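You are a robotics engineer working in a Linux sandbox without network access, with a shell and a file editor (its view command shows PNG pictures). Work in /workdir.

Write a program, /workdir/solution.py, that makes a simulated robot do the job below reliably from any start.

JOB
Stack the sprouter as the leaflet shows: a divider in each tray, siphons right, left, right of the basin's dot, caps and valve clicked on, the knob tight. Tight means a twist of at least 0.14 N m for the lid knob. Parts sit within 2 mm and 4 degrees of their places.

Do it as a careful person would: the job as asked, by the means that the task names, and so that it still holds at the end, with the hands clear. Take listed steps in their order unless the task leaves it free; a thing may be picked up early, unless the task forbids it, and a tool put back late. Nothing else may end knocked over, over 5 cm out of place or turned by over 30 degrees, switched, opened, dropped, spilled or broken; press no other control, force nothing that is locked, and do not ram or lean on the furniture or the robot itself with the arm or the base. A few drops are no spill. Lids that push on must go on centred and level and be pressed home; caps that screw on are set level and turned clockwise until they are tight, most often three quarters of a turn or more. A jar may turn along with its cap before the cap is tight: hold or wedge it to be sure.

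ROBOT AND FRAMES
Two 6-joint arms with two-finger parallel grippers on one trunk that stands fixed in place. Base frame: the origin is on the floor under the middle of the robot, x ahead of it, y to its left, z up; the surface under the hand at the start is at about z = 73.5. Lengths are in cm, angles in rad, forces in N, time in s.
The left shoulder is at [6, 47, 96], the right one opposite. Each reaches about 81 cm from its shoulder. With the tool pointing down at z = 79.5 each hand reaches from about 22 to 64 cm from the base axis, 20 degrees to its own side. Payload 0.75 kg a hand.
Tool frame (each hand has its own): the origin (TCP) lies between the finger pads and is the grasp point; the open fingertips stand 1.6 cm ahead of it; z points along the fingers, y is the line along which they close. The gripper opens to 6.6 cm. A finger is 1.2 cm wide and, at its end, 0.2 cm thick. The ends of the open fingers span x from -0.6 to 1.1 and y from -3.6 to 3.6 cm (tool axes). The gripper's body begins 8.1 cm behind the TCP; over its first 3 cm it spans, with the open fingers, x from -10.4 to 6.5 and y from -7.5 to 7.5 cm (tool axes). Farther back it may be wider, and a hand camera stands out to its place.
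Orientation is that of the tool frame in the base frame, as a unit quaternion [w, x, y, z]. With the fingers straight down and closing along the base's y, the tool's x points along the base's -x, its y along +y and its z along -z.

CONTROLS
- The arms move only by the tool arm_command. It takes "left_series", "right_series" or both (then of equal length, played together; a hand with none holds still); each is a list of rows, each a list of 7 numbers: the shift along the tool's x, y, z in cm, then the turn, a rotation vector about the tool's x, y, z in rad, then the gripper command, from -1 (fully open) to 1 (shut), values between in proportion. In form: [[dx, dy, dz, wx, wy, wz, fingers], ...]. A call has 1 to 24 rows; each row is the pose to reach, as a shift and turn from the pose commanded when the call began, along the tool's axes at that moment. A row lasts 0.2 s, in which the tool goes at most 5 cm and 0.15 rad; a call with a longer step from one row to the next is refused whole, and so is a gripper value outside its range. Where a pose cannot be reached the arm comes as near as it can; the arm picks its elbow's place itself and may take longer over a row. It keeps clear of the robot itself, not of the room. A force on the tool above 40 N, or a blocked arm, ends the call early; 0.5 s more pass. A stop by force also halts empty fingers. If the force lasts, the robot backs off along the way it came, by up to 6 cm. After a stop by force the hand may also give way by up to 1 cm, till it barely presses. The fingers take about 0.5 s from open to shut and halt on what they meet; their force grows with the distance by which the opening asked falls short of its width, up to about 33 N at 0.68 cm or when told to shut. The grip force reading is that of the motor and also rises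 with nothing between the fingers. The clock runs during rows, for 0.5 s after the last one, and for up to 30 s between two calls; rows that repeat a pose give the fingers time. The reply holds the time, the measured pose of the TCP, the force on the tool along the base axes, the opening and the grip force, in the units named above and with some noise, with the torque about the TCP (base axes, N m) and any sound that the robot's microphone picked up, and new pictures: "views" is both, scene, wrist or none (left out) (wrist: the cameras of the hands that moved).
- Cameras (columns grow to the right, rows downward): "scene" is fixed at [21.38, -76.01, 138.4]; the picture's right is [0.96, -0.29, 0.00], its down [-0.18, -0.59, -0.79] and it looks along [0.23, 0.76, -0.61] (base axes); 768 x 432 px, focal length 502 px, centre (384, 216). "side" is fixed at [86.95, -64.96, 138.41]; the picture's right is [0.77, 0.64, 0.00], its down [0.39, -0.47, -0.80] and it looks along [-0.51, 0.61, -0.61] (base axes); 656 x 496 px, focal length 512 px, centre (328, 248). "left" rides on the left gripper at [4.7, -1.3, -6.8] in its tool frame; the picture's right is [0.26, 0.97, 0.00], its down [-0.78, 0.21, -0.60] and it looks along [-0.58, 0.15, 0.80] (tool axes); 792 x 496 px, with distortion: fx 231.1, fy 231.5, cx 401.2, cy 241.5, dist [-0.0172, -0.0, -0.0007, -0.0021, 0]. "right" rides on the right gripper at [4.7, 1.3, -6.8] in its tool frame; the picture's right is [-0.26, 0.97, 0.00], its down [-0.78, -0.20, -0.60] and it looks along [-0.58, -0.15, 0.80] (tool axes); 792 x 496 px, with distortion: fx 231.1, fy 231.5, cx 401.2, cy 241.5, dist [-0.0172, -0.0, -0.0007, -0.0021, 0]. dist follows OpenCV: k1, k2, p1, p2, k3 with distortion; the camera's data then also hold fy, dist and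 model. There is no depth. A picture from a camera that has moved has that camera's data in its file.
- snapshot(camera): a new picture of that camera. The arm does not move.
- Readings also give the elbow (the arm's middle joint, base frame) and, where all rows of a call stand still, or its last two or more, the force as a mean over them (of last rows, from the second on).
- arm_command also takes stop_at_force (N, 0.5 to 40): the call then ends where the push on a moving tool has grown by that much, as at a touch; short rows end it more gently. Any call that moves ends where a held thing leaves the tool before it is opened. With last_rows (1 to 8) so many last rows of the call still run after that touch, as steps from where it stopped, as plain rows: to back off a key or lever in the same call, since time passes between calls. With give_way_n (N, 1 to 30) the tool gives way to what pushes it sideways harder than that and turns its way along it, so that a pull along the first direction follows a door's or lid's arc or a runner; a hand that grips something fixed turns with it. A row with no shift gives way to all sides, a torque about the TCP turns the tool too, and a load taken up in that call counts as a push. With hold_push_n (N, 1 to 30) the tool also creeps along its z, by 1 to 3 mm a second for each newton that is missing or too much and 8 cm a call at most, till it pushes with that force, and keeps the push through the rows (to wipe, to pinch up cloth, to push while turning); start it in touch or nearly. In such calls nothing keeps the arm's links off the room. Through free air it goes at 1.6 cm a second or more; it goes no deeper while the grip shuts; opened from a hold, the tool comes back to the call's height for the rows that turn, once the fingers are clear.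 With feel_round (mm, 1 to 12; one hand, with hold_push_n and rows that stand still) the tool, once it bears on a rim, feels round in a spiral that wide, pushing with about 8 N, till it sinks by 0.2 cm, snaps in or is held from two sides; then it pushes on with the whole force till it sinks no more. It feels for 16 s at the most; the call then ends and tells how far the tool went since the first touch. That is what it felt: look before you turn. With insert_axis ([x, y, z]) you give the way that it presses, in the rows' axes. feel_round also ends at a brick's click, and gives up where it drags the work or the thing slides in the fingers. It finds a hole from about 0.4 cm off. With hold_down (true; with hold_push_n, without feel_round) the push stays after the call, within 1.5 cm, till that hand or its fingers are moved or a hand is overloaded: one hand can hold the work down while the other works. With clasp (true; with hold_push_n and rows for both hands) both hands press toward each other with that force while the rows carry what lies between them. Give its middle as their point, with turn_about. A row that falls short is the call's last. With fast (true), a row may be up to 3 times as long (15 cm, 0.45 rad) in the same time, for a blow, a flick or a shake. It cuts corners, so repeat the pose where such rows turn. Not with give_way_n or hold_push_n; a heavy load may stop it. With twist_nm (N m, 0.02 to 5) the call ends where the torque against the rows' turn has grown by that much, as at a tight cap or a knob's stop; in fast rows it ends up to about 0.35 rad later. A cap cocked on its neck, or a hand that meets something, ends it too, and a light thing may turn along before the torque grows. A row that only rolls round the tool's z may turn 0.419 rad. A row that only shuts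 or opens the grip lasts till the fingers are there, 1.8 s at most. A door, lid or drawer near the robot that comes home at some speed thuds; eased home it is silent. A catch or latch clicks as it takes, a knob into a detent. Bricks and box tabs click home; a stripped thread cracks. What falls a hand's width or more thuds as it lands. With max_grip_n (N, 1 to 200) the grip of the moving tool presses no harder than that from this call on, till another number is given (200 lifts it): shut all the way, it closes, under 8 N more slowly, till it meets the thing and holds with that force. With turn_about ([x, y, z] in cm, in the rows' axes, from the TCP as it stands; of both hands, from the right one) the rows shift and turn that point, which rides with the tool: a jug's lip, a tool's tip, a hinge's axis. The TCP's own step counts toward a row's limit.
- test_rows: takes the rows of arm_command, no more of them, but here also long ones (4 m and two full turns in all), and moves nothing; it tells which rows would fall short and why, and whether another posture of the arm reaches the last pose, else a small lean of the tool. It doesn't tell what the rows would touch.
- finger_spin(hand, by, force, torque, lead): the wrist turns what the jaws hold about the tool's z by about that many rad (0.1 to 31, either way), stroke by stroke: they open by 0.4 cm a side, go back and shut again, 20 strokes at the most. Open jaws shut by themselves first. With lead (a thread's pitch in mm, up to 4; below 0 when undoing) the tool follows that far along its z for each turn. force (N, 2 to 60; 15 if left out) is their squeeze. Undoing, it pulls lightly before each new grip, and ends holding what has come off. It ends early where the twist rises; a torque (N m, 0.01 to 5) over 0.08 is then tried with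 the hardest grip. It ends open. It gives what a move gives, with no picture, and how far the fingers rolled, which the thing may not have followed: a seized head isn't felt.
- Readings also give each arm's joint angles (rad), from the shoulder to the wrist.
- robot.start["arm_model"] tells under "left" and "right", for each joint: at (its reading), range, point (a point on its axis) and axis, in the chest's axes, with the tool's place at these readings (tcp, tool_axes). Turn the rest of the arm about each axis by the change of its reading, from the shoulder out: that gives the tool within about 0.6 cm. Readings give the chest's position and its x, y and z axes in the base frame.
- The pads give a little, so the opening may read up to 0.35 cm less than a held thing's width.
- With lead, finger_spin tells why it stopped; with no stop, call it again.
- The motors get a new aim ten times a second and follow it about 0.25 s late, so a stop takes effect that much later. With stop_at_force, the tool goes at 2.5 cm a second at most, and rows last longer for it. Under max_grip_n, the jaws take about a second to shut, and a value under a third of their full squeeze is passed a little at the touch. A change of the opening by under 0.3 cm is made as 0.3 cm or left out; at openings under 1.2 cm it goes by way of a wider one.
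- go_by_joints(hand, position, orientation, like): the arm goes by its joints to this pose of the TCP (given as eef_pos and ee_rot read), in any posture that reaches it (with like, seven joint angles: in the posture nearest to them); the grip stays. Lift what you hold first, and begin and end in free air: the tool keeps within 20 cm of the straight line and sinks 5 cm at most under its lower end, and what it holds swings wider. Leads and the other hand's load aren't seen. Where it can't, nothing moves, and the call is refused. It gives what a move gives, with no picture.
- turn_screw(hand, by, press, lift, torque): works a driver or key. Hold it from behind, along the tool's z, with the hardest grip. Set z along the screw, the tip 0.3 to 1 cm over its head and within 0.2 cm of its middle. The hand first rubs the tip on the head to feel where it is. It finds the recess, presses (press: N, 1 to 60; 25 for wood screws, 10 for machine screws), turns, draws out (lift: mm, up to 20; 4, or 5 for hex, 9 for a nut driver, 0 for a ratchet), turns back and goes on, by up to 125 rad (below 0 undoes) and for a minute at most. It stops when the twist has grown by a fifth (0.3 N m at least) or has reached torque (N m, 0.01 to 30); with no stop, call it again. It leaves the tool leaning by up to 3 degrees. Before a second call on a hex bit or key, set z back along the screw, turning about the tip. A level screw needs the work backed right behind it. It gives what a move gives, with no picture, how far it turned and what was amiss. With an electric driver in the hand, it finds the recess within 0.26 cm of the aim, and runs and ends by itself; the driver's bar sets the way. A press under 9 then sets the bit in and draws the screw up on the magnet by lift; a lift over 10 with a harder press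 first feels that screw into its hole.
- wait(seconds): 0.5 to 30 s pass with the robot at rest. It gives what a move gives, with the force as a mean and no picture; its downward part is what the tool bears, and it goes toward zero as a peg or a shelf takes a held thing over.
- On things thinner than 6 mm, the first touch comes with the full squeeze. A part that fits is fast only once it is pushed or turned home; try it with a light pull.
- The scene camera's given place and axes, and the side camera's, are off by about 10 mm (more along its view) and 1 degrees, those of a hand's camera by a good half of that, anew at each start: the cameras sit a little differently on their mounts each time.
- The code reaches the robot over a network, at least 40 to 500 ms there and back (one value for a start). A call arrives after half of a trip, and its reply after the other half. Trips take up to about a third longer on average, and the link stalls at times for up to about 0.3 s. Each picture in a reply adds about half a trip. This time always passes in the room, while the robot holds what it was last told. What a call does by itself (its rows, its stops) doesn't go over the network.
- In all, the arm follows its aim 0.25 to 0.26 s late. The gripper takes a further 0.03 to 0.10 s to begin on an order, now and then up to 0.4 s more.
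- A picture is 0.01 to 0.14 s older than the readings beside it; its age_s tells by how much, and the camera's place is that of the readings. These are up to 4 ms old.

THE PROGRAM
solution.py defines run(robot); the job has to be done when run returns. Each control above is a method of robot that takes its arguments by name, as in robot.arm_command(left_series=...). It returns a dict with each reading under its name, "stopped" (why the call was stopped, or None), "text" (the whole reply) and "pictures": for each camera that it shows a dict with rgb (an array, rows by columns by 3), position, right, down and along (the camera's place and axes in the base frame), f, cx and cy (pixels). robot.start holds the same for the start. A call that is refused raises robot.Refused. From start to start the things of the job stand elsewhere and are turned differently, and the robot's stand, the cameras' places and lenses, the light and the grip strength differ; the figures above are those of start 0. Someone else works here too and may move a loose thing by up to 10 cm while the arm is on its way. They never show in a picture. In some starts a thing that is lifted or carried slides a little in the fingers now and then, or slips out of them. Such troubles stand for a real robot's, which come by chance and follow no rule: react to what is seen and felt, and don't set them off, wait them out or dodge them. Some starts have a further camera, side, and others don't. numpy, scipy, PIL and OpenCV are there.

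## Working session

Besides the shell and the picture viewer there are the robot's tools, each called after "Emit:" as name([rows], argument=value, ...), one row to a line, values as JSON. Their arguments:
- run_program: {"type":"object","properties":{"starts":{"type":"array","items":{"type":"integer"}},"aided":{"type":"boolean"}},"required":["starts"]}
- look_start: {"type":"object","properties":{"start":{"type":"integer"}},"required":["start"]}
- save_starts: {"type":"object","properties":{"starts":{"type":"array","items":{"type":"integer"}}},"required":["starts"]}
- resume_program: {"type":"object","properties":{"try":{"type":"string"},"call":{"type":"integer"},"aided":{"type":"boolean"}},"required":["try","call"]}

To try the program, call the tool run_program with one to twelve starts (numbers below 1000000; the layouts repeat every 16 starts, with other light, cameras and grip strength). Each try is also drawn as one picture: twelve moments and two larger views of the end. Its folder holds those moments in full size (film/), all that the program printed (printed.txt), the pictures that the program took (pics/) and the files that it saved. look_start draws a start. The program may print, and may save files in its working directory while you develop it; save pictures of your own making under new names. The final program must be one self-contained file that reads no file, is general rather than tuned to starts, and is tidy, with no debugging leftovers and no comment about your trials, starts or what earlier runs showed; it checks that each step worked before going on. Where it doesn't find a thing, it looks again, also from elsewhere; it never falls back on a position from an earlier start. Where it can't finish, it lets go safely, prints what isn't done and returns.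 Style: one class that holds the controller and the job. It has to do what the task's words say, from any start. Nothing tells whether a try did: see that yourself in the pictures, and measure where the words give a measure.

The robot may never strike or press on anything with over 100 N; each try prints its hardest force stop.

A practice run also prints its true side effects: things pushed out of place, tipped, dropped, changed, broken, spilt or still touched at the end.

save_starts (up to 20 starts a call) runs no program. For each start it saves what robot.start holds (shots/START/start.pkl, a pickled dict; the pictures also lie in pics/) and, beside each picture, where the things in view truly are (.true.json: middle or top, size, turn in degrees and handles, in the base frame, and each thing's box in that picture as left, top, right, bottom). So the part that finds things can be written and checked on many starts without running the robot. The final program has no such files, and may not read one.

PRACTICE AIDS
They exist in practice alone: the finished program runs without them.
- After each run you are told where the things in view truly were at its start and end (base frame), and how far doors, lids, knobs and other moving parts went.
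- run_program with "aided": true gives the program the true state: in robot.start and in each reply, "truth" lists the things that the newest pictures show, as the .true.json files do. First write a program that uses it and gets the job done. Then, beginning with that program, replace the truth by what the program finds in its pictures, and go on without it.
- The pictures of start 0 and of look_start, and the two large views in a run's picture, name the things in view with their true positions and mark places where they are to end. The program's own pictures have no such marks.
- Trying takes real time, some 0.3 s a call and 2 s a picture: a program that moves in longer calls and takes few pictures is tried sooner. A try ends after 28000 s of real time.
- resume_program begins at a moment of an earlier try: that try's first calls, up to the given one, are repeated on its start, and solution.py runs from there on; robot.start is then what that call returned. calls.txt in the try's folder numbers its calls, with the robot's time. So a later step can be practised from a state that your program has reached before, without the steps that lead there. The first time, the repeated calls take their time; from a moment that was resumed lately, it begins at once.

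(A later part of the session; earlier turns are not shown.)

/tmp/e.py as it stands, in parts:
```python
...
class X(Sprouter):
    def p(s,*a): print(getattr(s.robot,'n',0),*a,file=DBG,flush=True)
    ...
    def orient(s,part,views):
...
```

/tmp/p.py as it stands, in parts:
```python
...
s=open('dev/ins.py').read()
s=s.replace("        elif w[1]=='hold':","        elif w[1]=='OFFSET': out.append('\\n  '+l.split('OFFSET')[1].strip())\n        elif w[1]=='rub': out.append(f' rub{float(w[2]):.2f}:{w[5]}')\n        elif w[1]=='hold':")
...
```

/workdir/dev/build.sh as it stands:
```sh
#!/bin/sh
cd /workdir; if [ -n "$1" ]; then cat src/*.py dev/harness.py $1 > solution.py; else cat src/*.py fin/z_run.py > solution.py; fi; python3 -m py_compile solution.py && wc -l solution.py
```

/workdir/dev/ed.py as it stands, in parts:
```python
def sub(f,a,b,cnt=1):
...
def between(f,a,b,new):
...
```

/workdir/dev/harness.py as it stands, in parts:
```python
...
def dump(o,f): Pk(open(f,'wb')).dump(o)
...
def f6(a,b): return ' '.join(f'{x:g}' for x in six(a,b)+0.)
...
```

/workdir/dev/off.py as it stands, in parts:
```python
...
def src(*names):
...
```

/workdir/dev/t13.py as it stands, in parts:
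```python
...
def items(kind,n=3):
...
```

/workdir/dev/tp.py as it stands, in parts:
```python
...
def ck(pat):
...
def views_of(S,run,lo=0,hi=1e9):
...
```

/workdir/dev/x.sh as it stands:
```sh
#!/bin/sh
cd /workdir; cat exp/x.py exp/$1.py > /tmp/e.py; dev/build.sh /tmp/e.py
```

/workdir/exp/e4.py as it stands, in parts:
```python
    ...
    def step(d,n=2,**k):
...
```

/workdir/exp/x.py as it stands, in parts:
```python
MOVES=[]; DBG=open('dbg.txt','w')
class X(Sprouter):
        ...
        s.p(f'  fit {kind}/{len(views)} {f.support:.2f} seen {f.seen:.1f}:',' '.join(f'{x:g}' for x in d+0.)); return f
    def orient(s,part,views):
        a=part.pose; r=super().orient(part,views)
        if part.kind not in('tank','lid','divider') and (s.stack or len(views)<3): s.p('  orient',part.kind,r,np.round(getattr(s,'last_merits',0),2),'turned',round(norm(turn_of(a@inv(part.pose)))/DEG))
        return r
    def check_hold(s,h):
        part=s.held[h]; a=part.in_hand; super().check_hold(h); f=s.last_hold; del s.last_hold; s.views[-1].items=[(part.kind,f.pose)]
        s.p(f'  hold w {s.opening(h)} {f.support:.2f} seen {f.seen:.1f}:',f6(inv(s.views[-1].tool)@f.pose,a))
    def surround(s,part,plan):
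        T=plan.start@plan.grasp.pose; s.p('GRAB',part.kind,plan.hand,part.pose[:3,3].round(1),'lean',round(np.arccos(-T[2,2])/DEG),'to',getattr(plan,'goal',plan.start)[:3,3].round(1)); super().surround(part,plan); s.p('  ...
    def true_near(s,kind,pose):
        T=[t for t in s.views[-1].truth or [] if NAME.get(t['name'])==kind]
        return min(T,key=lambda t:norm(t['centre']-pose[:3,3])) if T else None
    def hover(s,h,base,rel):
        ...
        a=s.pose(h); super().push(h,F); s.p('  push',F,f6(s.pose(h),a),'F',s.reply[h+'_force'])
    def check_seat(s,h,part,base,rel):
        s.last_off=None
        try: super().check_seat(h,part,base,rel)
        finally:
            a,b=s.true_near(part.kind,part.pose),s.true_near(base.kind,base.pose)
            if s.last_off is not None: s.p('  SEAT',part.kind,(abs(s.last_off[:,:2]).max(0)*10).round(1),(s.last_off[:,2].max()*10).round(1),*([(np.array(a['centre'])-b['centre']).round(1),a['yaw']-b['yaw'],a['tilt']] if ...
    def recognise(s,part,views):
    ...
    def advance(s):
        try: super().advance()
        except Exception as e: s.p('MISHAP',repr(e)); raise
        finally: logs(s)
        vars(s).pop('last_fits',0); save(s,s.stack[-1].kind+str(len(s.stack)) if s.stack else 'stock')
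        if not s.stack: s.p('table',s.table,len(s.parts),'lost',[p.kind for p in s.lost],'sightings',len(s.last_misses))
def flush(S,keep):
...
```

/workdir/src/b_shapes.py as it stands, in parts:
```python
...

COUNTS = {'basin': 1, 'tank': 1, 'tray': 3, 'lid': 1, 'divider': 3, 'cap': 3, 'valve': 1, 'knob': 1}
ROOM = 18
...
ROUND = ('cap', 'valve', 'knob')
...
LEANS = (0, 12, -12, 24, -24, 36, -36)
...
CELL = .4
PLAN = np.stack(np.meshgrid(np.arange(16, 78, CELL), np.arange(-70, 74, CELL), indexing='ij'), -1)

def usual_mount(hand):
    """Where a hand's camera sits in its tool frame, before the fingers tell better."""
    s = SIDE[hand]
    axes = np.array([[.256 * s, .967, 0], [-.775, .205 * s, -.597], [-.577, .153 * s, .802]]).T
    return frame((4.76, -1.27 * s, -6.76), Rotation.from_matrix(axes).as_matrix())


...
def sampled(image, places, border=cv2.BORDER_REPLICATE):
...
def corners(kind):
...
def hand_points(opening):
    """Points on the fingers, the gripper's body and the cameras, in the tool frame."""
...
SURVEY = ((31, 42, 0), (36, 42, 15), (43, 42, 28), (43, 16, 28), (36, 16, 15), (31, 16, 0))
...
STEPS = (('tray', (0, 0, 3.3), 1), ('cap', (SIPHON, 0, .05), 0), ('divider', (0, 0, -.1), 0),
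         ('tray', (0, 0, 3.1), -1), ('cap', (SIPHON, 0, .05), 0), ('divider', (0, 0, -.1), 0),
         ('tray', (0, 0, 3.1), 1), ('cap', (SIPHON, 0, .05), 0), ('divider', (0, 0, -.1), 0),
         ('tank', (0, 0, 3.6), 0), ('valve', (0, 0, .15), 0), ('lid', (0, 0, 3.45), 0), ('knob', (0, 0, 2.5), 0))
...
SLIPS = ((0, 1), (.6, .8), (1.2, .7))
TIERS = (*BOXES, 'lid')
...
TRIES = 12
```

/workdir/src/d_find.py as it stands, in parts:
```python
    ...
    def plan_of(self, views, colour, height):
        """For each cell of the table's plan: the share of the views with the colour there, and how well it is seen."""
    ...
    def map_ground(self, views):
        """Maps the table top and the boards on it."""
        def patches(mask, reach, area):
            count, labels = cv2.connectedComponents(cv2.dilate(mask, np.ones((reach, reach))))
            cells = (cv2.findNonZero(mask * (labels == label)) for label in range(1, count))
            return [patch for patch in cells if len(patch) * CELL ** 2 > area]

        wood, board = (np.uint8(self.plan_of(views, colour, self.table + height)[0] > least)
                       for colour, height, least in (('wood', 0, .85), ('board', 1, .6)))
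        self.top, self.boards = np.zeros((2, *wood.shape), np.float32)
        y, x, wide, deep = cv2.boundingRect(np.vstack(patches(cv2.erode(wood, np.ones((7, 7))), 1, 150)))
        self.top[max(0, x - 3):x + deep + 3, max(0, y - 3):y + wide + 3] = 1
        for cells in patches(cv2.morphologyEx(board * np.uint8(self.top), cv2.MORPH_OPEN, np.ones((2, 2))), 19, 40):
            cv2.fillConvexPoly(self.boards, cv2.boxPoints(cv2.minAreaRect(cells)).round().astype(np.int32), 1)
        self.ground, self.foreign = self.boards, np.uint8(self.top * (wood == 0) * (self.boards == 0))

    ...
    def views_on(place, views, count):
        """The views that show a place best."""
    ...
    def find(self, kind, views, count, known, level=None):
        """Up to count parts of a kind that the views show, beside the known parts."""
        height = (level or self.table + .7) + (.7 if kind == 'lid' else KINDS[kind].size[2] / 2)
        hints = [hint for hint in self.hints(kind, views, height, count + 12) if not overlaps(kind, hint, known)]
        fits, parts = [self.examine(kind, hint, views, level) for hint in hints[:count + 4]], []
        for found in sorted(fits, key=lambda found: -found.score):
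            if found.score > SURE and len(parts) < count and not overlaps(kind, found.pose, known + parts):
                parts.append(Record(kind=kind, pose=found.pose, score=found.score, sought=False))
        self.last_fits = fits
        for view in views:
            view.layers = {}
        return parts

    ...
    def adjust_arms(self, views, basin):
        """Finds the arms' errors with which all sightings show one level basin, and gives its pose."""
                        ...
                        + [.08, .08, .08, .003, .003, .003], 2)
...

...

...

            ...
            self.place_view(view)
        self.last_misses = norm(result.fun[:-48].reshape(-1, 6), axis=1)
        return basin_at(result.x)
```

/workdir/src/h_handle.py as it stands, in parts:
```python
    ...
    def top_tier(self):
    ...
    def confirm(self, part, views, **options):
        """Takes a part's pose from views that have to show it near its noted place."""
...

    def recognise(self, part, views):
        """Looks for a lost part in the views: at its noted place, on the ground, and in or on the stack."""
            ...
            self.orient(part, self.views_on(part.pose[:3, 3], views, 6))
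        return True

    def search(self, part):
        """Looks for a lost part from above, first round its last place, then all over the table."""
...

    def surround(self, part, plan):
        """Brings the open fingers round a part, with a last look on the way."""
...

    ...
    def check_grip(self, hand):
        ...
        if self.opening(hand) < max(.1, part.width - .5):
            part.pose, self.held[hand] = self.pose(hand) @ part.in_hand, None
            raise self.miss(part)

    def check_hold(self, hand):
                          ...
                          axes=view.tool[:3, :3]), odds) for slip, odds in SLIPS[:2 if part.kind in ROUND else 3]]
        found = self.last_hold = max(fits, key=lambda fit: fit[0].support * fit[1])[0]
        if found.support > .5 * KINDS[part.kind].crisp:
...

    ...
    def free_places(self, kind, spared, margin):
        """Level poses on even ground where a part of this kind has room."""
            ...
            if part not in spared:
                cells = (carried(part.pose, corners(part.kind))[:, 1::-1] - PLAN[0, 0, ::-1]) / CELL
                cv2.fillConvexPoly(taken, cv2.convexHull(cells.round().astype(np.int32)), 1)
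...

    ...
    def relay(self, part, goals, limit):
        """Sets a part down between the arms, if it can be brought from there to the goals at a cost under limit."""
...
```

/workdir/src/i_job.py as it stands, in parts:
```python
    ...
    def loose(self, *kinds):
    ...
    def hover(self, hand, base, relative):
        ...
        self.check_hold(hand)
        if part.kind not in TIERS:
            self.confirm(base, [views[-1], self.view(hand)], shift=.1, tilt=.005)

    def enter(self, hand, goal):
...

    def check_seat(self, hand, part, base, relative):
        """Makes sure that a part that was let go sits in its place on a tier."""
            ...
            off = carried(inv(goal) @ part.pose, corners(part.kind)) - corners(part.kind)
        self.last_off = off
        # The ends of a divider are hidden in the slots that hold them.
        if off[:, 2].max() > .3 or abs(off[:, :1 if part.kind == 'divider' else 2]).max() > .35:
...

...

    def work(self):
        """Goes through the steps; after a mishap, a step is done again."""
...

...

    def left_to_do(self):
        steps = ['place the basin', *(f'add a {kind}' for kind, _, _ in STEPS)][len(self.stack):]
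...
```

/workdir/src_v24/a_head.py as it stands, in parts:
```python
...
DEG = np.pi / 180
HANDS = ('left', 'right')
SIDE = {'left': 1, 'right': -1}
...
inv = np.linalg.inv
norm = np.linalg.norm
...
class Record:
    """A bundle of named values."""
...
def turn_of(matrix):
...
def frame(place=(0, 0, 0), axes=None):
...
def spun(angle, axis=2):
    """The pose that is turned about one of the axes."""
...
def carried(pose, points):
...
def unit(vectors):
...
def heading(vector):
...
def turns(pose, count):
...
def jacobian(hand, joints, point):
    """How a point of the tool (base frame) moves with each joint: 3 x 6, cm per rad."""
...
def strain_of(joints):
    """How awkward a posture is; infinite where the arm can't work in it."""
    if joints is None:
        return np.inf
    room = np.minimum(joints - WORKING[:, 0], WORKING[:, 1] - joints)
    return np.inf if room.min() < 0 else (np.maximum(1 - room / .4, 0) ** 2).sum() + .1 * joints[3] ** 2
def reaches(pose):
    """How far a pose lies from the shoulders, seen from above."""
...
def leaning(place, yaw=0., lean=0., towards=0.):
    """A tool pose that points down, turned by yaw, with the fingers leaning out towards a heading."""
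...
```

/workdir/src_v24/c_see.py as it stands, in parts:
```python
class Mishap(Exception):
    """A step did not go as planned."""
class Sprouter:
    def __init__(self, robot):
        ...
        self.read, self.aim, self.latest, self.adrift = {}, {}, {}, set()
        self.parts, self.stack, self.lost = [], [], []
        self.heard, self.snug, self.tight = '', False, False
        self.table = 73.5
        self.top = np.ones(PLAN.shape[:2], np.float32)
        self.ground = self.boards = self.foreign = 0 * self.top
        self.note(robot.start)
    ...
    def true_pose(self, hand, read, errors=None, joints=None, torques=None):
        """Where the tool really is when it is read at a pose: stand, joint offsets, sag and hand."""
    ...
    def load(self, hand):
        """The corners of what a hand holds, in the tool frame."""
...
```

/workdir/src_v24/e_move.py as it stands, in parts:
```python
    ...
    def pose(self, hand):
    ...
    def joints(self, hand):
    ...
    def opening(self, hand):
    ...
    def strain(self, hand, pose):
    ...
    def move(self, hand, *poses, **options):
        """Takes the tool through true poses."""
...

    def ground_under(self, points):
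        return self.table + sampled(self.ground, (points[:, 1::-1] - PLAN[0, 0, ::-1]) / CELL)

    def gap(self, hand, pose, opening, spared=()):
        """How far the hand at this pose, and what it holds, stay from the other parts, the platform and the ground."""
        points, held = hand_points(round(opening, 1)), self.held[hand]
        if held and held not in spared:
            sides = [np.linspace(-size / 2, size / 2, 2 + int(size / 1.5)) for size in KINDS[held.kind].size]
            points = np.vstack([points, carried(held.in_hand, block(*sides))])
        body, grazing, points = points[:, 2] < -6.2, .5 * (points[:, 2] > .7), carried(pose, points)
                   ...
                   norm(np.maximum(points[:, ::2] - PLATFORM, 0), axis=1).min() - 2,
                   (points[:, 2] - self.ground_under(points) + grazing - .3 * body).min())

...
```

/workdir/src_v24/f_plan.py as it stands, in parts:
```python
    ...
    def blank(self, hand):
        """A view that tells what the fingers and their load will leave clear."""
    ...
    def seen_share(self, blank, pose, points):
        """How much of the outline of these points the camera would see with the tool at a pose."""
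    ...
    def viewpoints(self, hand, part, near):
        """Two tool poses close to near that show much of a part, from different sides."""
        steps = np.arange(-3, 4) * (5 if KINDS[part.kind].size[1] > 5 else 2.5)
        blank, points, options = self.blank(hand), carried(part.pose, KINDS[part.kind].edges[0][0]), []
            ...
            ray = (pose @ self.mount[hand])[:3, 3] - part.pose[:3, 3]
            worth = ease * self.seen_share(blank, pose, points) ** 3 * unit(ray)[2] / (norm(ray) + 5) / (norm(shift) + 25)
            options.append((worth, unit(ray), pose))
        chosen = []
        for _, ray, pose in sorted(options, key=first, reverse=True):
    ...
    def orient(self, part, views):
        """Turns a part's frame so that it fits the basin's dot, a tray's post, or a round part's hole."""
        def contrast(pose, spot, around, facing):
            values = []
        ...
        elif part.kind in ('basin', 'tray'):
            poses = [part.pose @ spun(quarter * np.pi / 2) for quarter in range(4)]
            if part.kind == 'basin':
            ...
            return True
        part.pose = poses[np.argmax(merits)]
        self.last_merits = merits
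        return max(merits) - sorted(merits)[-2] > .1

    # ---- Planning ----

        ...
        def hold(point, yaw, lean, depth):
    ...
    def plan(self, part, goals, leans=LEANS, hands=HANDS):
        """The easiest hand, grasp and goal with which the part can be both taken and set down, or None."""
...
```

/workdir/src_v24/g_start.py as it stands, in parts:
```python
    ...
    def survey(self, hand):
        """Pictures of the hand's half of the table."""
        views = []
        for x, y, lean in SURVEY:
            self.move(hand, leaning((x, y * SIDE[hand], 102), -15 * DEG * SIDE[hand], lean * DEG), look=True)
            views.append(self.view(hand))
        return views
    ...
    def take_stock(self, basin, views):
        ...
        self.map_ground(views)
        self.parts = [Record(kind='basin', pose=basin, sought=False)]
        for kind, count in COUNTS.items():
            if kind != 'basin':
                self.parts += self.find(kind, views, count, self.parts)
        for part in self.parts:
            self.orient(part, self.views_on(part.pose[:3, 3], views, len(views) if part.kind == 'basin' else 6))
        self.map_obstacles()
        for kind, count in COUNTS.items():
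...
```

View /workdir/v/a.png

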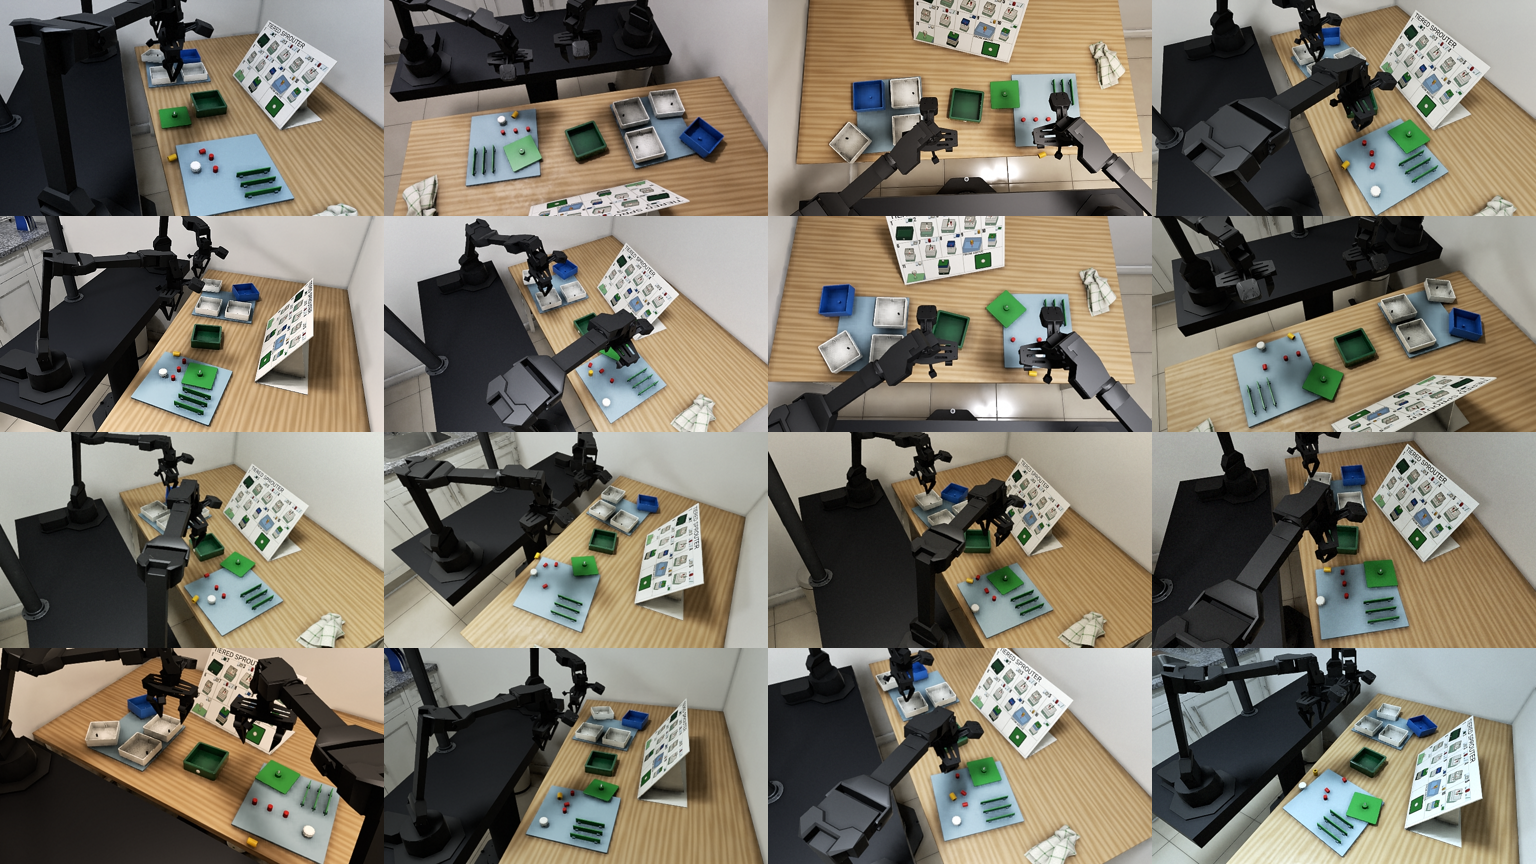

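```bash
cd /workdir; export OMP_NUM_THREADS=1 OPENBLAS_NUM_THREADS=1; cat dev/t50.py; cat > dev/t55.py <<'E'
__name__='x'
exec(open('/workdir/dev/tp.py').read())
RUNS='023_start16 023_start17 024_start18 024_start19 024_start20 024_start21 024_start38 024_start23 023_start24 023_start25 023_start26 024_start27 024_start28 024_start29 023_start30 023_start31'.split()
tiles=[]; store={}
for r in RUNS:
    S=ck(f'{r}/ck_stock'); n=int(glob.glob(f'runs/{r}/ck_stock*')[0].split('_')[3]); V=views_of(S,r,0,n)
    share,seen=S.plan_of(V,'wood',S.table); store[r]=share,seen,S.plan_of(V,'board',S.table+1)[0]
    im=np.dstack([share*255,S.top*90,seen*120]).astype(np.uint8).copy()
    L=load(f'runs/{r}/log.pkl')[0]
    for n,k,a,o in L:
        if 'left_eef_pos' not in o: continue
        w,x,y,z=o['left_ee_rot']; P=S.true_pose('left',frame(o['left_eef_pos'],Rotation.from_quat([x,y,z,w]).as_matrix()))
        pts=carried(P,hand_points(6.6)); p=pts[pts[:,1].argmax()]; c=((p[:2]-PLAN[0,0])/CELL).round().astype(int)
        if 0<=c[0]<im.shape[0] and 0<=c[1]<im.shape[1]: im[c[0]-1:c[0]+1,c[1]-1:c[1]+1]=(0,255,255)
    tiles.append(np.pad(im[::-1,::-1],((2,2),(2,2),(0,0))))
dump(store,'/tmp/wood.pkl')
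cv2.imwrite('v/a.png',np.vstack([np.hstack(tiles[i:i+4]) for i in range(0,16,4)])[...,::-1])
E
python3 dev/t55.py
```

```text
__name__='x'
exec(open('/workdir/dev/tp.py').read())
ims=[]
for run in sys.argv[1:]:
    fs=glob.glob(f'runs/{run}/ck_stock*'); S=ck(run+'/ck_stock'); n=int(fs[0].split('ck_stock_')[1].split('_')[0]); V=views_of(S,run,0,n)
    old=S.parts; B=old[0].pose; S.lost=[]; t=time.time(); S.take_stock(B,V)
    d=max(min([norm(p.pose[:3,3]-q.pose[:3,3]) for q in old if q.kind==p.kind]) for p in S.parts)
    out=''
    if not S.lost:
        G=S.spot_for(S.parts[0]); way,bl=S.way_for(S.parts[0],G); out=f"{G[:2,3]} {heading(G[:3,0])/DEG:.0f} from {heading(B[:3,0])/DEG:.0f} {np.round(reaches(G))} {[b.kind for b in bl]}"
    print(run,[p.kind for p in S.lost],round(d,1),'min score',round(min(getattr(p,'score',1) for p in S.parts),2),out,round(time.time()-t),flush=True)
    save_=S.robot; dump({k:v for k,v in vars(S).items() if k in('parts','top','ground','boards','foreign','table','lost')},f'dev/stock_{run}.pkl')
```

View /workdir/v/a.png

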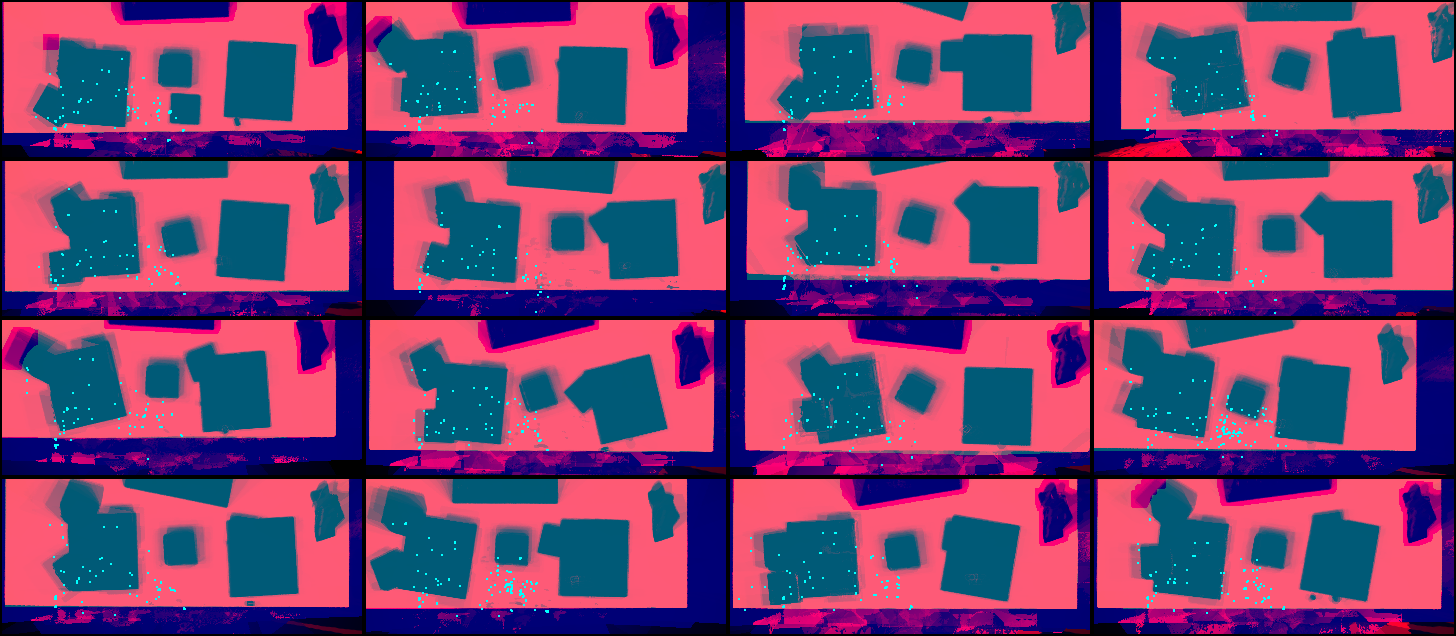

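```bash
cd /workdir; python3 - <<'E'
import glob,re
for f in sorted(glob.glob('runs/02[0-4]*/dbg.txt')):
    L=open(f).read().split('\n'); last=None
    for i,l in enumerate(L):
        w=l.split()
        if len(w)>2 and w[1]=='  '.strip(): continue
        if len(w)>2 and w[1]=='SEARCH' and w[3]=='False': last=l
        if len(w)>2 and w[1]=='MISHAP': mis=l; prev=[x for x in L[max(0,i-3):i] if 'GRAB' in x]
        if len(w)>2 and w[1]=='SEARCH' and w[3]=='True' and int(w[0])<700:
            m=re.search(r'\[(.*?)\]',l).group(1); fit=[x for x in L[i-2:i] if 'fit' in x]
            print(f.split('/')[1],w[0],w[2],m,'|',mis.split()[0],'after GRAB' if prev else '','(2nd look)' if last else ''); last=None
E
```

```text
020_start1 84 tray 43.  37.3 76.4 | 78 after GRAB 
020_start5 43 divider  53.3 -43.8  75.3 | 56  
020_start5 148 tray 39.5 24.8 76.3 | 143 after GRAB 
020_start6 314 tray 39.8  3.9 79.  | 301  
020_start6 322 cap  42.1 -30.   76.  | 319  
020_start6 351 cap 39.5  1.8 78.8 | 347  
022_start0 157 cap  45.7 -19.8  75.3 | 153  
022_start10 317 cap  38.1 -38.3  75.4 | 314  
022_start11 238 cap 33.1 13.5 82.3 | 235  
022_start12 241 divider 34.3 -1.9 82.  | 236  
022_start12 307 cap  46.6 -33.5  75.5 | 300 after GRAB 
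022_start6 51 basin 59.1  1.2 75.5 | 45 after GRAB 
023_start25 237 cap  32.3 -25.5  75.5 | 233  
023_start27 50 basin 38.5 18.1 75.6 | 45 after GRAB 
023_start27 158 divider  50.6 -17.7  75.7 | 154  
023_start27 162 divider  50.6 -17.7  75.7 | 158  
023_start27 166 divider  50.6 -17.7  75.6 | 162  
023_start27 170 divider  50.7 -17.7  75.7 | 166  
023_start27 174 divider  50.6 -17.7  75.6 | 170  
023_start27 178 divider  50.6 -17.7  75.7 | 174  
023_start27 182 divider  50.6 -17.7  75.7 | 178  
023_start27 186 divider  50.7 -17.7  75.6 | 182  
023_start27 190 divider  50.7 -17.7  75.7 | 186  
023_start27 194 divider  50.6 -17.7  75.8 | 190  
023_start27 198 divider  50.6 -17.7  75.7 | 194  
023_start31 188 basin 41.3  0.4 75.5 | 178  
024_start18 50 basin 45.2  7.2 75.6 | 43 after GRAB 
024_start18 399 lid  56.  -15.6  75.8 | 391  
024_start19 408 knob  40.8 -36.7  75.7 | 405  
024_start23 88 cap  39.2 -32.4  75.3 | 83  
024_start28 228 divider 33.9 -1.9 81.9 | 225  
024_start38 366 valve  47.2 -33.3  75.7 | 363  
024_start43 107 tray 40.9 37.3 76.4 | 101 after GRAB 
```

```bash
cd /workdir; sed -n '/^2[01][0-9] GRAB divider/,/^24[0-9] /p' runs/024_start28/dbg.txt | cut -c1-150 | head -30; echo; sed -n '/^17[0-9] /,/^19[0-9] /p' runs/023_start31/dbg.txt | cut -c1-150 | head -14
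```

```text
205 GRAB divider right [ 53.1 -36.8  75.6] lean 12 to [33.6 -1.9 81.8]
207   fit divider/1 0.68 seen 1.0: -0.6 0 -0.5 0 0 0
209   miss -0.2 -0.1 -0.5 0 0 0.2
211   hold w 0.18 0.75 seen 0.4: 0.7 0 1.6 0 -0.4 0
214   fit tray/2 0.73 seen 1.9: 1.2 0.2 -0.1 0 0 -0.2
214   hold w 0.18 0.81 seen 0.4: 0 0 0.4 0.1 0.3 0
216   hold w 0.18 0.81 seen 0.4: 0.1 0 -0.1 0 0 0
216   fit tray/2 0.77 seen 1.4: 0 0.1 0 0 0 0
216   est-true [-0.3  0.3 -0.9] base [32.9, -1.7, 81.9] 93.0 0
216   hover -0.3 3.3 38.1 1.6 -0.7 0.2
220   in True 0.2 0.8 -1.7 -0.8 -0.2 0.1 F [-1.1, -1.6, 12.7]
225   fit divider/2 0.20 seen 2.0: 3.5 -1.4 -2.6 0 0 1.1
225 MISHAP Mishap('the divider is not where it was')
228   fit divider/3 0.59 seen 3.0: 1.3 -0.1 0.9 0 0 -0.1
228 SEARCH divider True [33.9 -1.9 81.9] [-0.  0.  1.] [([32.9, -1.7, 78.7], 0), ([33.0, -1.7, 81.8], 0), ([52.7, -40.0, 75.6], 0)]
230   fit divider/2 0.61 seen 2.0: -3.9 0.3 -2.5 0 0 0
230 GRAB divider right [33.5 -1.9 81.7] lean 0 to [33.7 -1.9 81.8]
232   fit divider/1 0.63 seen 1.0: 3.4 -0.3 1.4 0 0 -0.1
234   miss -0.7 -0.5 0.2 0 0.6 -0.3
236   hold w 0.18 0.65 seen 0.4: 4.2 0 -0.9 0 -1 -0.1
238   fit tray/2 0.72 seen 1.7: 0 -0.9 0.1 0 0.1 -0.3
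238   hold w 0.18 0.76 seen 0.4: 0.1 0 0.8 0 0.7 0
240   hold w 0.18 0.79 seen 0.4: 0 0 -0.2 0 -0.4 0

171   fit tray/1 0.75 seen 0.8: -0.1 -0.2 -0.1 0 0 0
173   miss -0.1 0.3 -0.3 0.4 0 -0.1
175   hold w 0.22 0.76 seen 0.5: 0 0 0.6 0.1 -0.1 0
178   fit basin/2 0.17 seen 1.8: 3.6 2.4 0.2 0 0 -0.4
178 MISHAP Mishap('the basin is not where it was')
180   hold w 0.22 0.79 seen 0.5: 0.1 0 4.9 0.1 -0.1 0
188   fit basin/3 0.14 seen 3.0: 5 1.9 -1.7 -1.2 -1.4 0.2
188 SEARCH basin True [41.3  0.4 75.5] [-0.01  0.01  1.  ] [([41.1, 0.7, 75.5], 0)]
191   fit basin/2 0.50 seen 1.8: -0.2 0.4 0.5 0.4 0.7 -0.1
```

```bash
cd /workdir; export OMP_NUM_THREADS=1 OPENBLAS_NUM_THREADS=1; python3 - <<'E'
exec(open('dev/ed.py').read())
sub('src/a_head.py','''    """How awkward a posture is; infinite where the arm can't work in it."""
    if joints is None:
        return np.inf
''','''    """How awkward a posture is; infinite where the arm can't work in it, or the elbow swings out behind."""
    if joints is None or joints[1] < -.2 and -np.sin(joints[1] + .2) * abs(np.sin(joints[0])) > .1:
        return np.inf
''')
sub('src/c_see.py','''        self.top = np.ones(PLAN.shape[:2], np.float32)
''','''        self.top, self.ends = np.ones(PLAN.shape[:2], np.float32), PLAN[0, [0, -1], 1]
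''')
sub('src/d_find.py','''max(0, y - 3):y + wide + 3] = 1
''','''max(0, y - 3):y + wide + 3] = 1
        self.ends = PLAN[0, self.top.any(0), 1][[0, -1]]
''')
sub('src/e_move.py','''    def ground_under(self, points):
        return self.table + sampled(self.ground, (points[:, 1::-1] - PLAN[0, 0, ::-1]) / CELL)

    def gap(self, hand, pose, opening, spared=()):
        """How far the hand at this pose, and what it holds, stay from the other parts, the platform and the ground."""
''','''    def ground_under(self, points):
        return self.table + sampled(self.ground, cells_of(points))

    def gap(self, hand, pose, opening, spared=()):
        """How far the hand at this pose, and what it holds, stay from the other parts and the room.

        The room is the robot's platform, the ground, and walls that may stand at the table's ends.
        """
''')
sub('src/e_move.py','''                   (points[:, 2] - self.ground_under(points) + grazing - .3 * body).min())''','''                   (points[:, 2] - self.ground_under(points) + grazing - .3 * body).min(),
                   points[:, 1].min() - self.ends[0], self.ends[1] - points[:, 1].max())''')
sub('src/h_handle.py','cells = (carried(part.pose, corners(part.kind))[:, 1::-1] - PLAN[0, 0, ::-1]) / CELL','cells = cells_of(carried(part.pose, corners(part.kind)))')
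sub('src/b_shapes.py','''

def usual_mount''','''

def cells_of(points):
    """The columns and rows of points in the plan of the table."""
    return (points[:, 1::-1] - PLAN[0, 0, ::-1]) / CELL


def usual_mount''')
sub('src/f_plan.py','''        """Two tool poses close to near that show much of a part, from different sides."""
''','''        """Two tool poses close to near that show much of a part, from different sides; a load stays over the table."""
''')
sub('src/f_plan.py','''            worth = ease * self.seen_share(blank, pose, points) ** 3 * unit(ray)[2] / (norm(ray) + 5) / (norm(shift) + 25)
            options.append((worth, unit(ray), pose))
''','''            if blank.load is not None:
                ease *= .2 + .8 * sampled(self.top, cells_of(carried(pose, blank.load))).mean() ** 2
            worth = self.seen_share(blank, pose, points) ** 3 * unit(ray)[2] / (norm(ray) + 5) / (norm(shift) + 25)
            options.append((ease * worth, unit(ray), pose))
''')
sub('src/h_handle.py','''            part.pose, self.held[hand] = self.pose(hand) @ part.in_hand, None
''','''            part.pose, self.held[hand] = frame((self.pose(hand) @ part.in_hand)[:3, 3] * [1, 1, 0]), None
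''')
E
cat dev/off.py | head -20
cat > dev/t56.py <<'E'
__name__='x'
exec(open('/workdir/dev/tp.py').read())
import collections
RUNS='023_start16 023_start17 024_start18 024_start19 024_start20 024_start21 024_start38 024_start23 023_start24 023_start25 023_start26 024_start27 024_start28 024_start29 023_start30 023_start31'.split()
def shift(s,part,goals,leans=LEANS):
    p=s.plan(part,goals,leans)
    if p: part.pose=p.goal
Sprouter.shift=shift
rng=np.random.default_rng(int(sys.argv[1])); C=collections.Counter(); N=collections.Counter()
for r in RUNS[int(sys.argv[1])::2]:
    for n,(kind,place,side) in enumerate(STEPS,1):
        S=ck(f'{r}/ck_'+(['basin']+[s[0] for s in STEPS])[n-1]+f'{n}_'); S.ends=PLAN[0,S.top.any(0),1][[0,-1]]; base=S.top_tier()
        goals=turns(base.pose@frame(place),12 if kind in ROUND else 2 if kind=='divider' else 4)
        if side: goals=[max(goals,key=lambda pose:side*pose[:3,0]@S.stack[0].pose[:3,0])]
        part=min(S.loose(kind),key=lambda part:norm(part.pose[:2,3]-base.pose[:2,3])); P0=part.pose
        if not S.plan(part,goals): print(r,kind,'unmoved has no plan')
        F=[p for p in S.free_places(kind,[part],.5) if 3<norm(p[:2,3]-P0[:2,3])<10]
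        for k in range(3 if F else 0):
            p=F[rng.integers(len(F))]; part.pose=P=frame(p[:3,3],(p if kind=='divider' else p@spun(round(heading(P0[:3,0])/(np.pi/2))*np.pi/2))[:3,:3]); N[kind]+=1
            if not S.plan(part,goals):
                S.relay(part,goals,np.inf)
                if not S.plan(part,goals): C[kind]+=1; print(r,n,kind,P0[:2,3].round(),'->',P[:2,3].round(),round(heading(P[:3,0])/DEG),np.round(reaches(P)),flush=True)
print({k:(C[k],N[k]) for k in N})
E
(python3 dev/t56.py 0 > /tmp/a0 2>&1 &  python3 dev/t56.py 1 > /tmp/a1 2>&1; wait); cat /tmp/a0 /tmp/a1 | tail -60
```

```text
import sys,glob,json,pickle,time; sys.path.insert(0,'/workdir/dev')
from zoom import tile,zoom
def src(*names):
    return ''.join(open(f).read() for f in sorted(glob.glob('/workdir/src/*.py')) if not names or f.split('/')[-1][0] in names)
exec(src())
np.set_printoptions(precision=2,suppress=True,linewidth=170)
def pic(f):
    d=json.load(open(f.replace('.png','.json'))); d['rgb']=cv2.imread(f)[:,:,::-1].copy(); return d
def blank():
    class R: start=pickle.load(open('/workdir/shots/0/start.pkl','rb'))
    return Sprouter(R)
def load_run(s,run='007'):
    d=f'/workdir/runs/{run}_start{s}'; V,moves,tr=pickle.load(open(d+'/log.pkl','rb'))
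    fs=[f for f in sorted(glob.glob(d+'/pics/*.png')) if '/000_' not in f]
    S=blank(); views=[]
    for (tag,h,read,w),f in zip(V,fs):
        assert h in f; v=S.make_view(h,pic(f),read,w); v.tag=tag; v.file=f; views.append(v)
    return S,views,tr
def overlay(v,items,crop=None,s=2,mask=True,gam=1):
    im=((v.rgb/255.)**gam*255).astype(np.uint8)
{'tray': (0, 72), 'cap': (0, 72), 'divider': (0, 72), 'tank': (0, 24), 'valve': (0, 24), 'lid': (0, 24), 'knob': (0, 24)}
{'tray': (0, 72), 'cap': (0, 72), 'divider': (0, 72), 'tank': (0, 24), 'valve': (0, 24), 'lid': (0, 24), 'knob': (0, 24)}
```

```bash
cd /workdir; python3 - <<'E'
exec(open('dev/ed.py').read())
import re,glob
for f in glob.glob('src/*.py'):
    s=open(f).read(); s=re.sub(r'\balong\(','round_pose(',s); open(f,'w').write(s)
sub('src/d_find.py','        self.last_fits = fits\n','')
sub('src/d_find.py','        self.last_misses = norm(result.fun[:-48].reshape(-1, 6), axis=1)\n','')
sub('src/d_find.py','pose=found.pose, score=found.score, sought=False','pose=found.pose, sought=False')
sub('src/f_plan.py','''        self.last_merits = merits
        return max(merits) - sorted(merits)[-2] > .1
''','')
sub('src/f_plan.py','''        else:
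            return True
        part.pose = poses''','''        else:
            return
        part.pose = poses''')
sub('src/h_handle.py','found = self.last_hold = max','found = max')
sub('src/i_job.py','        self.last_off = off\n','')
E
awk 'length>120{print FILENAME": "FNR": "$0}' src/*.py; grep -n "orient(" src/*.py | cut -c1-130; python3 -m pyflakes --version; python3 -m pycodestyle --version
```

```text
src/c_see.py: 198:             places, along, away = carried(relative, points), directions @ relative[:3, :3].T, outward @ relative[:3, :3].T
src/e_move.py: 127:             joints[used] += np.linalg.solve(np.vstack([jacobian(hand, joints, carried(now, point)), rolls])[:, used], miss)
src/f_plan.py: 117:             return [Record(pose=hold((0, offset, .3), yaw, lean, .7), opening=1.6, cost=(lean / 20) ** 2 + abs(offset) / 2)
src/f_plan.py: 129:             poses += [(spun(np.pi / 2, 1) @ hold((0, 0, 0), yaw, 0, size[0] / 2 - .5), size[2], 40) for yaw in (90, 270)]
src/h_handle.py: 79:                 cameras = [place + carried(spun(inward + turn), (out, 0, up)) for out, up in ((9, 25), (15, 28), (22, 30))]
src/h_handle.py: 221:             return any(self.strain(hand, pose @ grasp.pose) < 1 and self.gap(hand, pose @ grasp.pose, grasp.opening, [part]) > .45
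src/f_plan.py:70:    def orient(self, part, views):
src/g_start.py:69:            self.orient(part, self.views_on(part.pose[:3, 3], views, len(views) if part.kind == 'basin' else 6))
src/h_handle.py:67:            self.orient(part, self.views_on(part.pose[:3, 3], views, 6))
src/h_handle.py:115:                self.orient(part, views)
src/h_handle.py:216:        self.orient(part, views)
python3.13: No module named pyflakes
python3.13: No module named pycodestyle
```

```bash
cd /workdir; export OMP_NUM_THREADS=1 OPENBLAS_NUM_THREADS=1; python3 - <<'E'
import glob,re,numpy as np,collections
D=collections.defaultdict(list)
for f in sorted(glob.glob('runs/02[2-5]*/dbg.txt')):
    for l in open(f):
        w=l.split()
        if len(w)>2 and w[1]=='orient':
            m=np.sort(np.array(re.search(r'\[(.*?)\]',l).group(1).split(),float)); D[w[2]].append((m[-1]-m[-2],m[-1],int(w[-1])))
for k,v in D.items():
    v=np.array(v); print(k,len(v),'margin pct',np.percentile(v[:,0],[0,2,10,50]).round(2),'turned',(v[:,2]>20).sum())
E
cat > dev/t57.py <<'E'
__name__='x'
exec(open('/workdir/dev/tp.py').read())
s=src('f'); import textwrap
o=textwrap.dedent(s[s.index('    def orient'):s.index('    # ---- Planning')]).rstrip()+'\n    return np.array(merits)\n'
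exec(o); Sprouter.orient=orient
for r in sorted(glob.glob('runs/02[34]*')):
    r=r[5:]; S=ck(f'{r}/ck_stock'); n=int(glob.glob(f'runs/{r}/ck_stock*')[0].split('_')[3]); V=views_of(S,r)
    out=[np.sort(S.orient(S.parts[0],[v for v in V if v.n<=n]))[-2:]]
    for k in (2,5,8):
        g=glob.glob(f'runs/{r}/ck_tray{k}_*')
        if g:
            T=ck(f'{r}/ck_tray{k}_'); n=int(g[0].split('_')[3]); m=T.orient(T.stack[-1],[v for v in V if v.n<=n][-2:]); out.append(round(m[0]-m[1:].max(),2))
    print(r,*out,flush=True)
E
python3 dev/t57.py
```

```text
cap 191 margin pct [0.   0.03 0.28 0.49] turned 16
valve 84 margin pct [0.   0.06 0.28 0.86] turned 16
tray 91 margin pct [0.   0.   0.74 1.32] turned 0
knob 24 margin pct [0.17 0.17 0.19 0.25] turned 0
023_start16 [0.12 1.66] 0.74 0.99 0.85
023_start17 [0.04 1.65] 1.08 0.94 0.64
023_start22 [0.15 1.56] 0.89 0.68 0.86
023_start24 [0.14 1.74] 0.69 1.64 1.71
023_start25 [0.09 1.65] 0.65 0.91 0.63
023_start26 [0.06 1.49] 0.71 1.08 0.61
023_start27 [0.18 1.53] 1.1
023_start29 [0.05 1.29]
023_start30 [0.05 1.78] 0.64 1.18 1.35
023_start31 [0.07 1.55] 0.8 1.07 1.42
024_start18 [0.11 1.62] 0.82 1.04 0.77
024_start19 [0.09 1.67] 0.77 0.7 0.8
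024_start20 [0.13 1.79] 0.7 1.43 0.58
024_start21 [0.09 1.76] 0.75 1.01 0.71
024_start23 [0.1  1.93] 0.68 1.28 0.63
024_start27 [0.17 1.51] 1.3 0.99 0.98
024_start28 [0.08 1.7 ] 0.64 1.17 0.73
024_start29 [0.08 1.3 ] 1.12 1.36 0.7
024_start38 [0.11 1.64] 0.89 0.42 0.84
024_start43 [0.06 1.48] 1.58 1.25 0.83
```

```bash
cd /workdir; python3 - <<'E'
exec(open('dev/ed.py').read())
sub('src/c_see.py','''            places, along, away = carried(relative, points), directions @ relative[:3, :3].T, outward @ relative[:3, :3].T
''','''            places = carried(relative, points)
            along, away = directions @ relative[:3, :3].T, outward @ relative[:3, :3].T
''')
sub('src/e_move.py','''            joints[used] += np.linalg.solve(np.vstack([jacobian(hand, joints, carried(now, point)), rolls])[:, used], miss)
''','''            levers = np.vstack([jacobian(hand, joints, carried(now, point)), rolls])
            joints[used] += np.linalg.solve(levers[:, used], miss)
''')
sub('src/f_plan.py','''            return [Record(pose=hold((0, offset, .3), yaw, lean, .7), opening=1.6, cost=(lean / 20) ** 2 + abs(offset) / 2)
''','''            return [Record(pose=hold((0, offset, .3), yaw, lean, .7), opening=1.6,
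                           cost=(lean / 20) ** 2 + abs(offset) / 2)
''')
sub('src/f_plan.py','''            poses += [(spun(np.pi / 2, 1) @ hold((0, 0, 0), yaw, 0, size[0] / 2 - .5), size[2], 40) for yaw in (90, 270)]
''','''            poses += [(spun(np.pi / 2, 1) @ hold((0, 0, 0), yaw, 0, size[0] / 2 - .5), size[2], 40)
                      for yaw in (90, 270)]
''')
sub('src/h_handle.py','''                cameras = [place + carried(spun(inward + turn), (out, 0, up)) for out, up in ((9, 25), (15, 28), (22, 30))]
''','''                cameras = place + carried(spun(inward + turn), [(9, 0, 25), (15, 0, 28), (22, 0, 30)])
''')
sub('src/h_handle.py','''            return any(self.strain(hand, pose @ grasp.pose) < 1 and self.gap(hand, pose @ grasp.pose, grasp.opening, [part]) > .45
''','''            return any(self.strain(hand, pose @ grasp.pose) < 1
                       and self.gap(hand, pose @ grasp.pose, grasp.opening, [part]) > .45
''')
sub('src/f_plan.py','''        """Turns a part's frame so that it fits the basin's dot, a tray's post, or a round part's hole."""
''','''        """Turns a part's frame to fit the basin's dot, a tray's post or a round part's hole; tells how clearly."""
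''')
sub('src/f_plan.py','''            return
        part.pose = poses[np.argmax(merits)]
''','''            return 0.
        part.pose = poses[np.argmax(merits)]
        return max(merits) - sorted(merits)[-2]
''')
sub('src/f_plan.py','poses = [part.pose @ spun(quarter * np.pi / 2) for quarter in range(4)]','poses = turns(part.pose, 4)')
sub('src/g_start.py','''        self.parts = [Record(kind='basin', pose=basin, sought=False)]
        for kind, count in COUNTS.items():
            if kind != 'basin':
                self.parts += self.find(kind, views, count, self.parts)
        for part in self.parts:
            self.orient(part, self.views_on(part.pose[:3, 3], views, len(views) if part.kind == 'basin' else 6))
''','''        basin = Record(kind='basin', pose=basin, sought=False)
        if self.orient(basin, views) < .3:
            raise Mishap("the basin's dot was not seen")
        self.parts = [basin]
        for kind, count in COUNTS.items():
            for part in self.find(kind, views, count, self.parts):
                self.orient(part, self.views_on(part.pose[:3, 3], views, 6))
                self.parts.append(part)
''')
sub('src/b_shapes.py','','') 
sub('src/a_head.py','','')
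sub('src/b_shapes.py',"COUNTS = {'basin': 1, 'tank': 1,","COUNTS = {'tank': 1,")
sub('src/g_start.py','''        """Pictures of the hand's half of the table."""
        views = []
        for x, y, lean in SURVEY:
            self.move(hand, leaning((x, y * SIDE[hand], 102), -15 * DEG * SIDE[hand], lean * DEG), look=True)
''','''        """Pictures of the hand's half of the table, from other places after each failure."""
        views, inward = [], 3 * (len(self.failures) % 3)
        for x, y, lean in SURVEY:
            pose = leaning((x, (y - inward) * SIDE[hand], 102), -15 * DEG * SIDE[hand], lean * DEG)
            self.move(hand, pose, look=True)
''')
sub('src/c_see.py',"self.parts, self.stack, self.lost = [], [], []","self.parts, self.stack, self.lost, self.failures = [], [], [], []")
sub('src/i_job.py','''        if part.kind not in TIERS:
            self.confirm(base, views, shift=.2, tilt=.01)
        goal =''','''        if part.kind == 'tray':
            self.orient(part, views)
        elif part.kind not in TIERS:
            self.confirm(base, views, shift=.2, tilt=.01)
        goal =''')
between('src/i_job.py','    def work(self)','    def left_to_do','''    def attempt(self, step, *arguments):
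        """Does a step and notes where it fails; a ValueError stands for a fit or a choice that came up empty."""
        try:
            step(*arguments)
        except (Mishap, ValueError, self.robot.Refused) as mishap:
            print('Mishap:', mishap)
            self.failures.append(len(self.stack))

    def work(self):
        """Goes through the steps; after a mishap, a step is done again."""
        while not self.tight and self.failures.count(len(self.stack)) < TRIES:
            self.attempt(self.advance)

    def withdraw(self):
        """Puts down what the hands still hold, and takes them clear of the table."""
        self.lost = []
        self.attempt(self.recover)
        for hand in HANDS:
            self.attempt(self.park, hand)

''')
s=open('fin/z_run.py').read(); open('fin/z_run.py','w').write('\n\n'+s.lstrip('\n'))
s=open('src/i_job.py').read(); open('src/i_job.py','w').write(s.rstrip('\n')+'\n')
# debug subclass
between('exp/x.py','    def orient(','    def surround','''    def orient(s,part,views):
        a=part.pose; r=super().orient(part,views)
        if part.kind not in('tank','lid','divider') and (s.stack or len(views)<3): s.p('  orient',part.kind,round(r,2),'turned',round(norm(turn_of(a@inv(part.pose)))/DEG))
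        return r
    def fit(s,*a,**k):
        f=super().fit(*a,**k)
        if 'axes' in k: FITS.append(f)
        return f
    def check_hold(s,h):
        part=s.held[h]; a=part.in_hand; FITS.clear(); super().check_hold(h); f=max(zip(FITS,SLIPS),key=lambda x:x[0].support*x[1][1])[0]; s.views[-1].items=[(part.kind,f.pose)]
        s.p(f'  hold w {s.opening(h)} {f.support:.2f} seen {f.seen:.1f}:',f6(inv(s.views[-1].tool)@f.pose,a))
''')
between('exp/x.py','    def check_seat','    def recognise','''    def check_seat(s,h,part,base,rel):
        try: super().check_seat(h,part,base,rel)
        finally:
            a,b=s.true_near(part.kind,part.pose),s.true_near(base.kind,base.pose)
            s.p('  SEAT',part.kind,f6(part.pose,base.pose@rel),*([(np.array(a['centre'])-b['centre']).round(1),a['yaw']-b['yaw'],a['tilt']] if a and b else []))
''')
sub('exp/x.py','MOVES=[];','MOVES=[]; FITS=[];')
sub('exp/x.py',",'sightings',len(s.last_misses))",",'ends',s.ends)")
E
awk 'length>120{print FILENAME": "FNR": "$0}' src/*.py; dev/x.sh e11
```

```text
1828 solution.py
```

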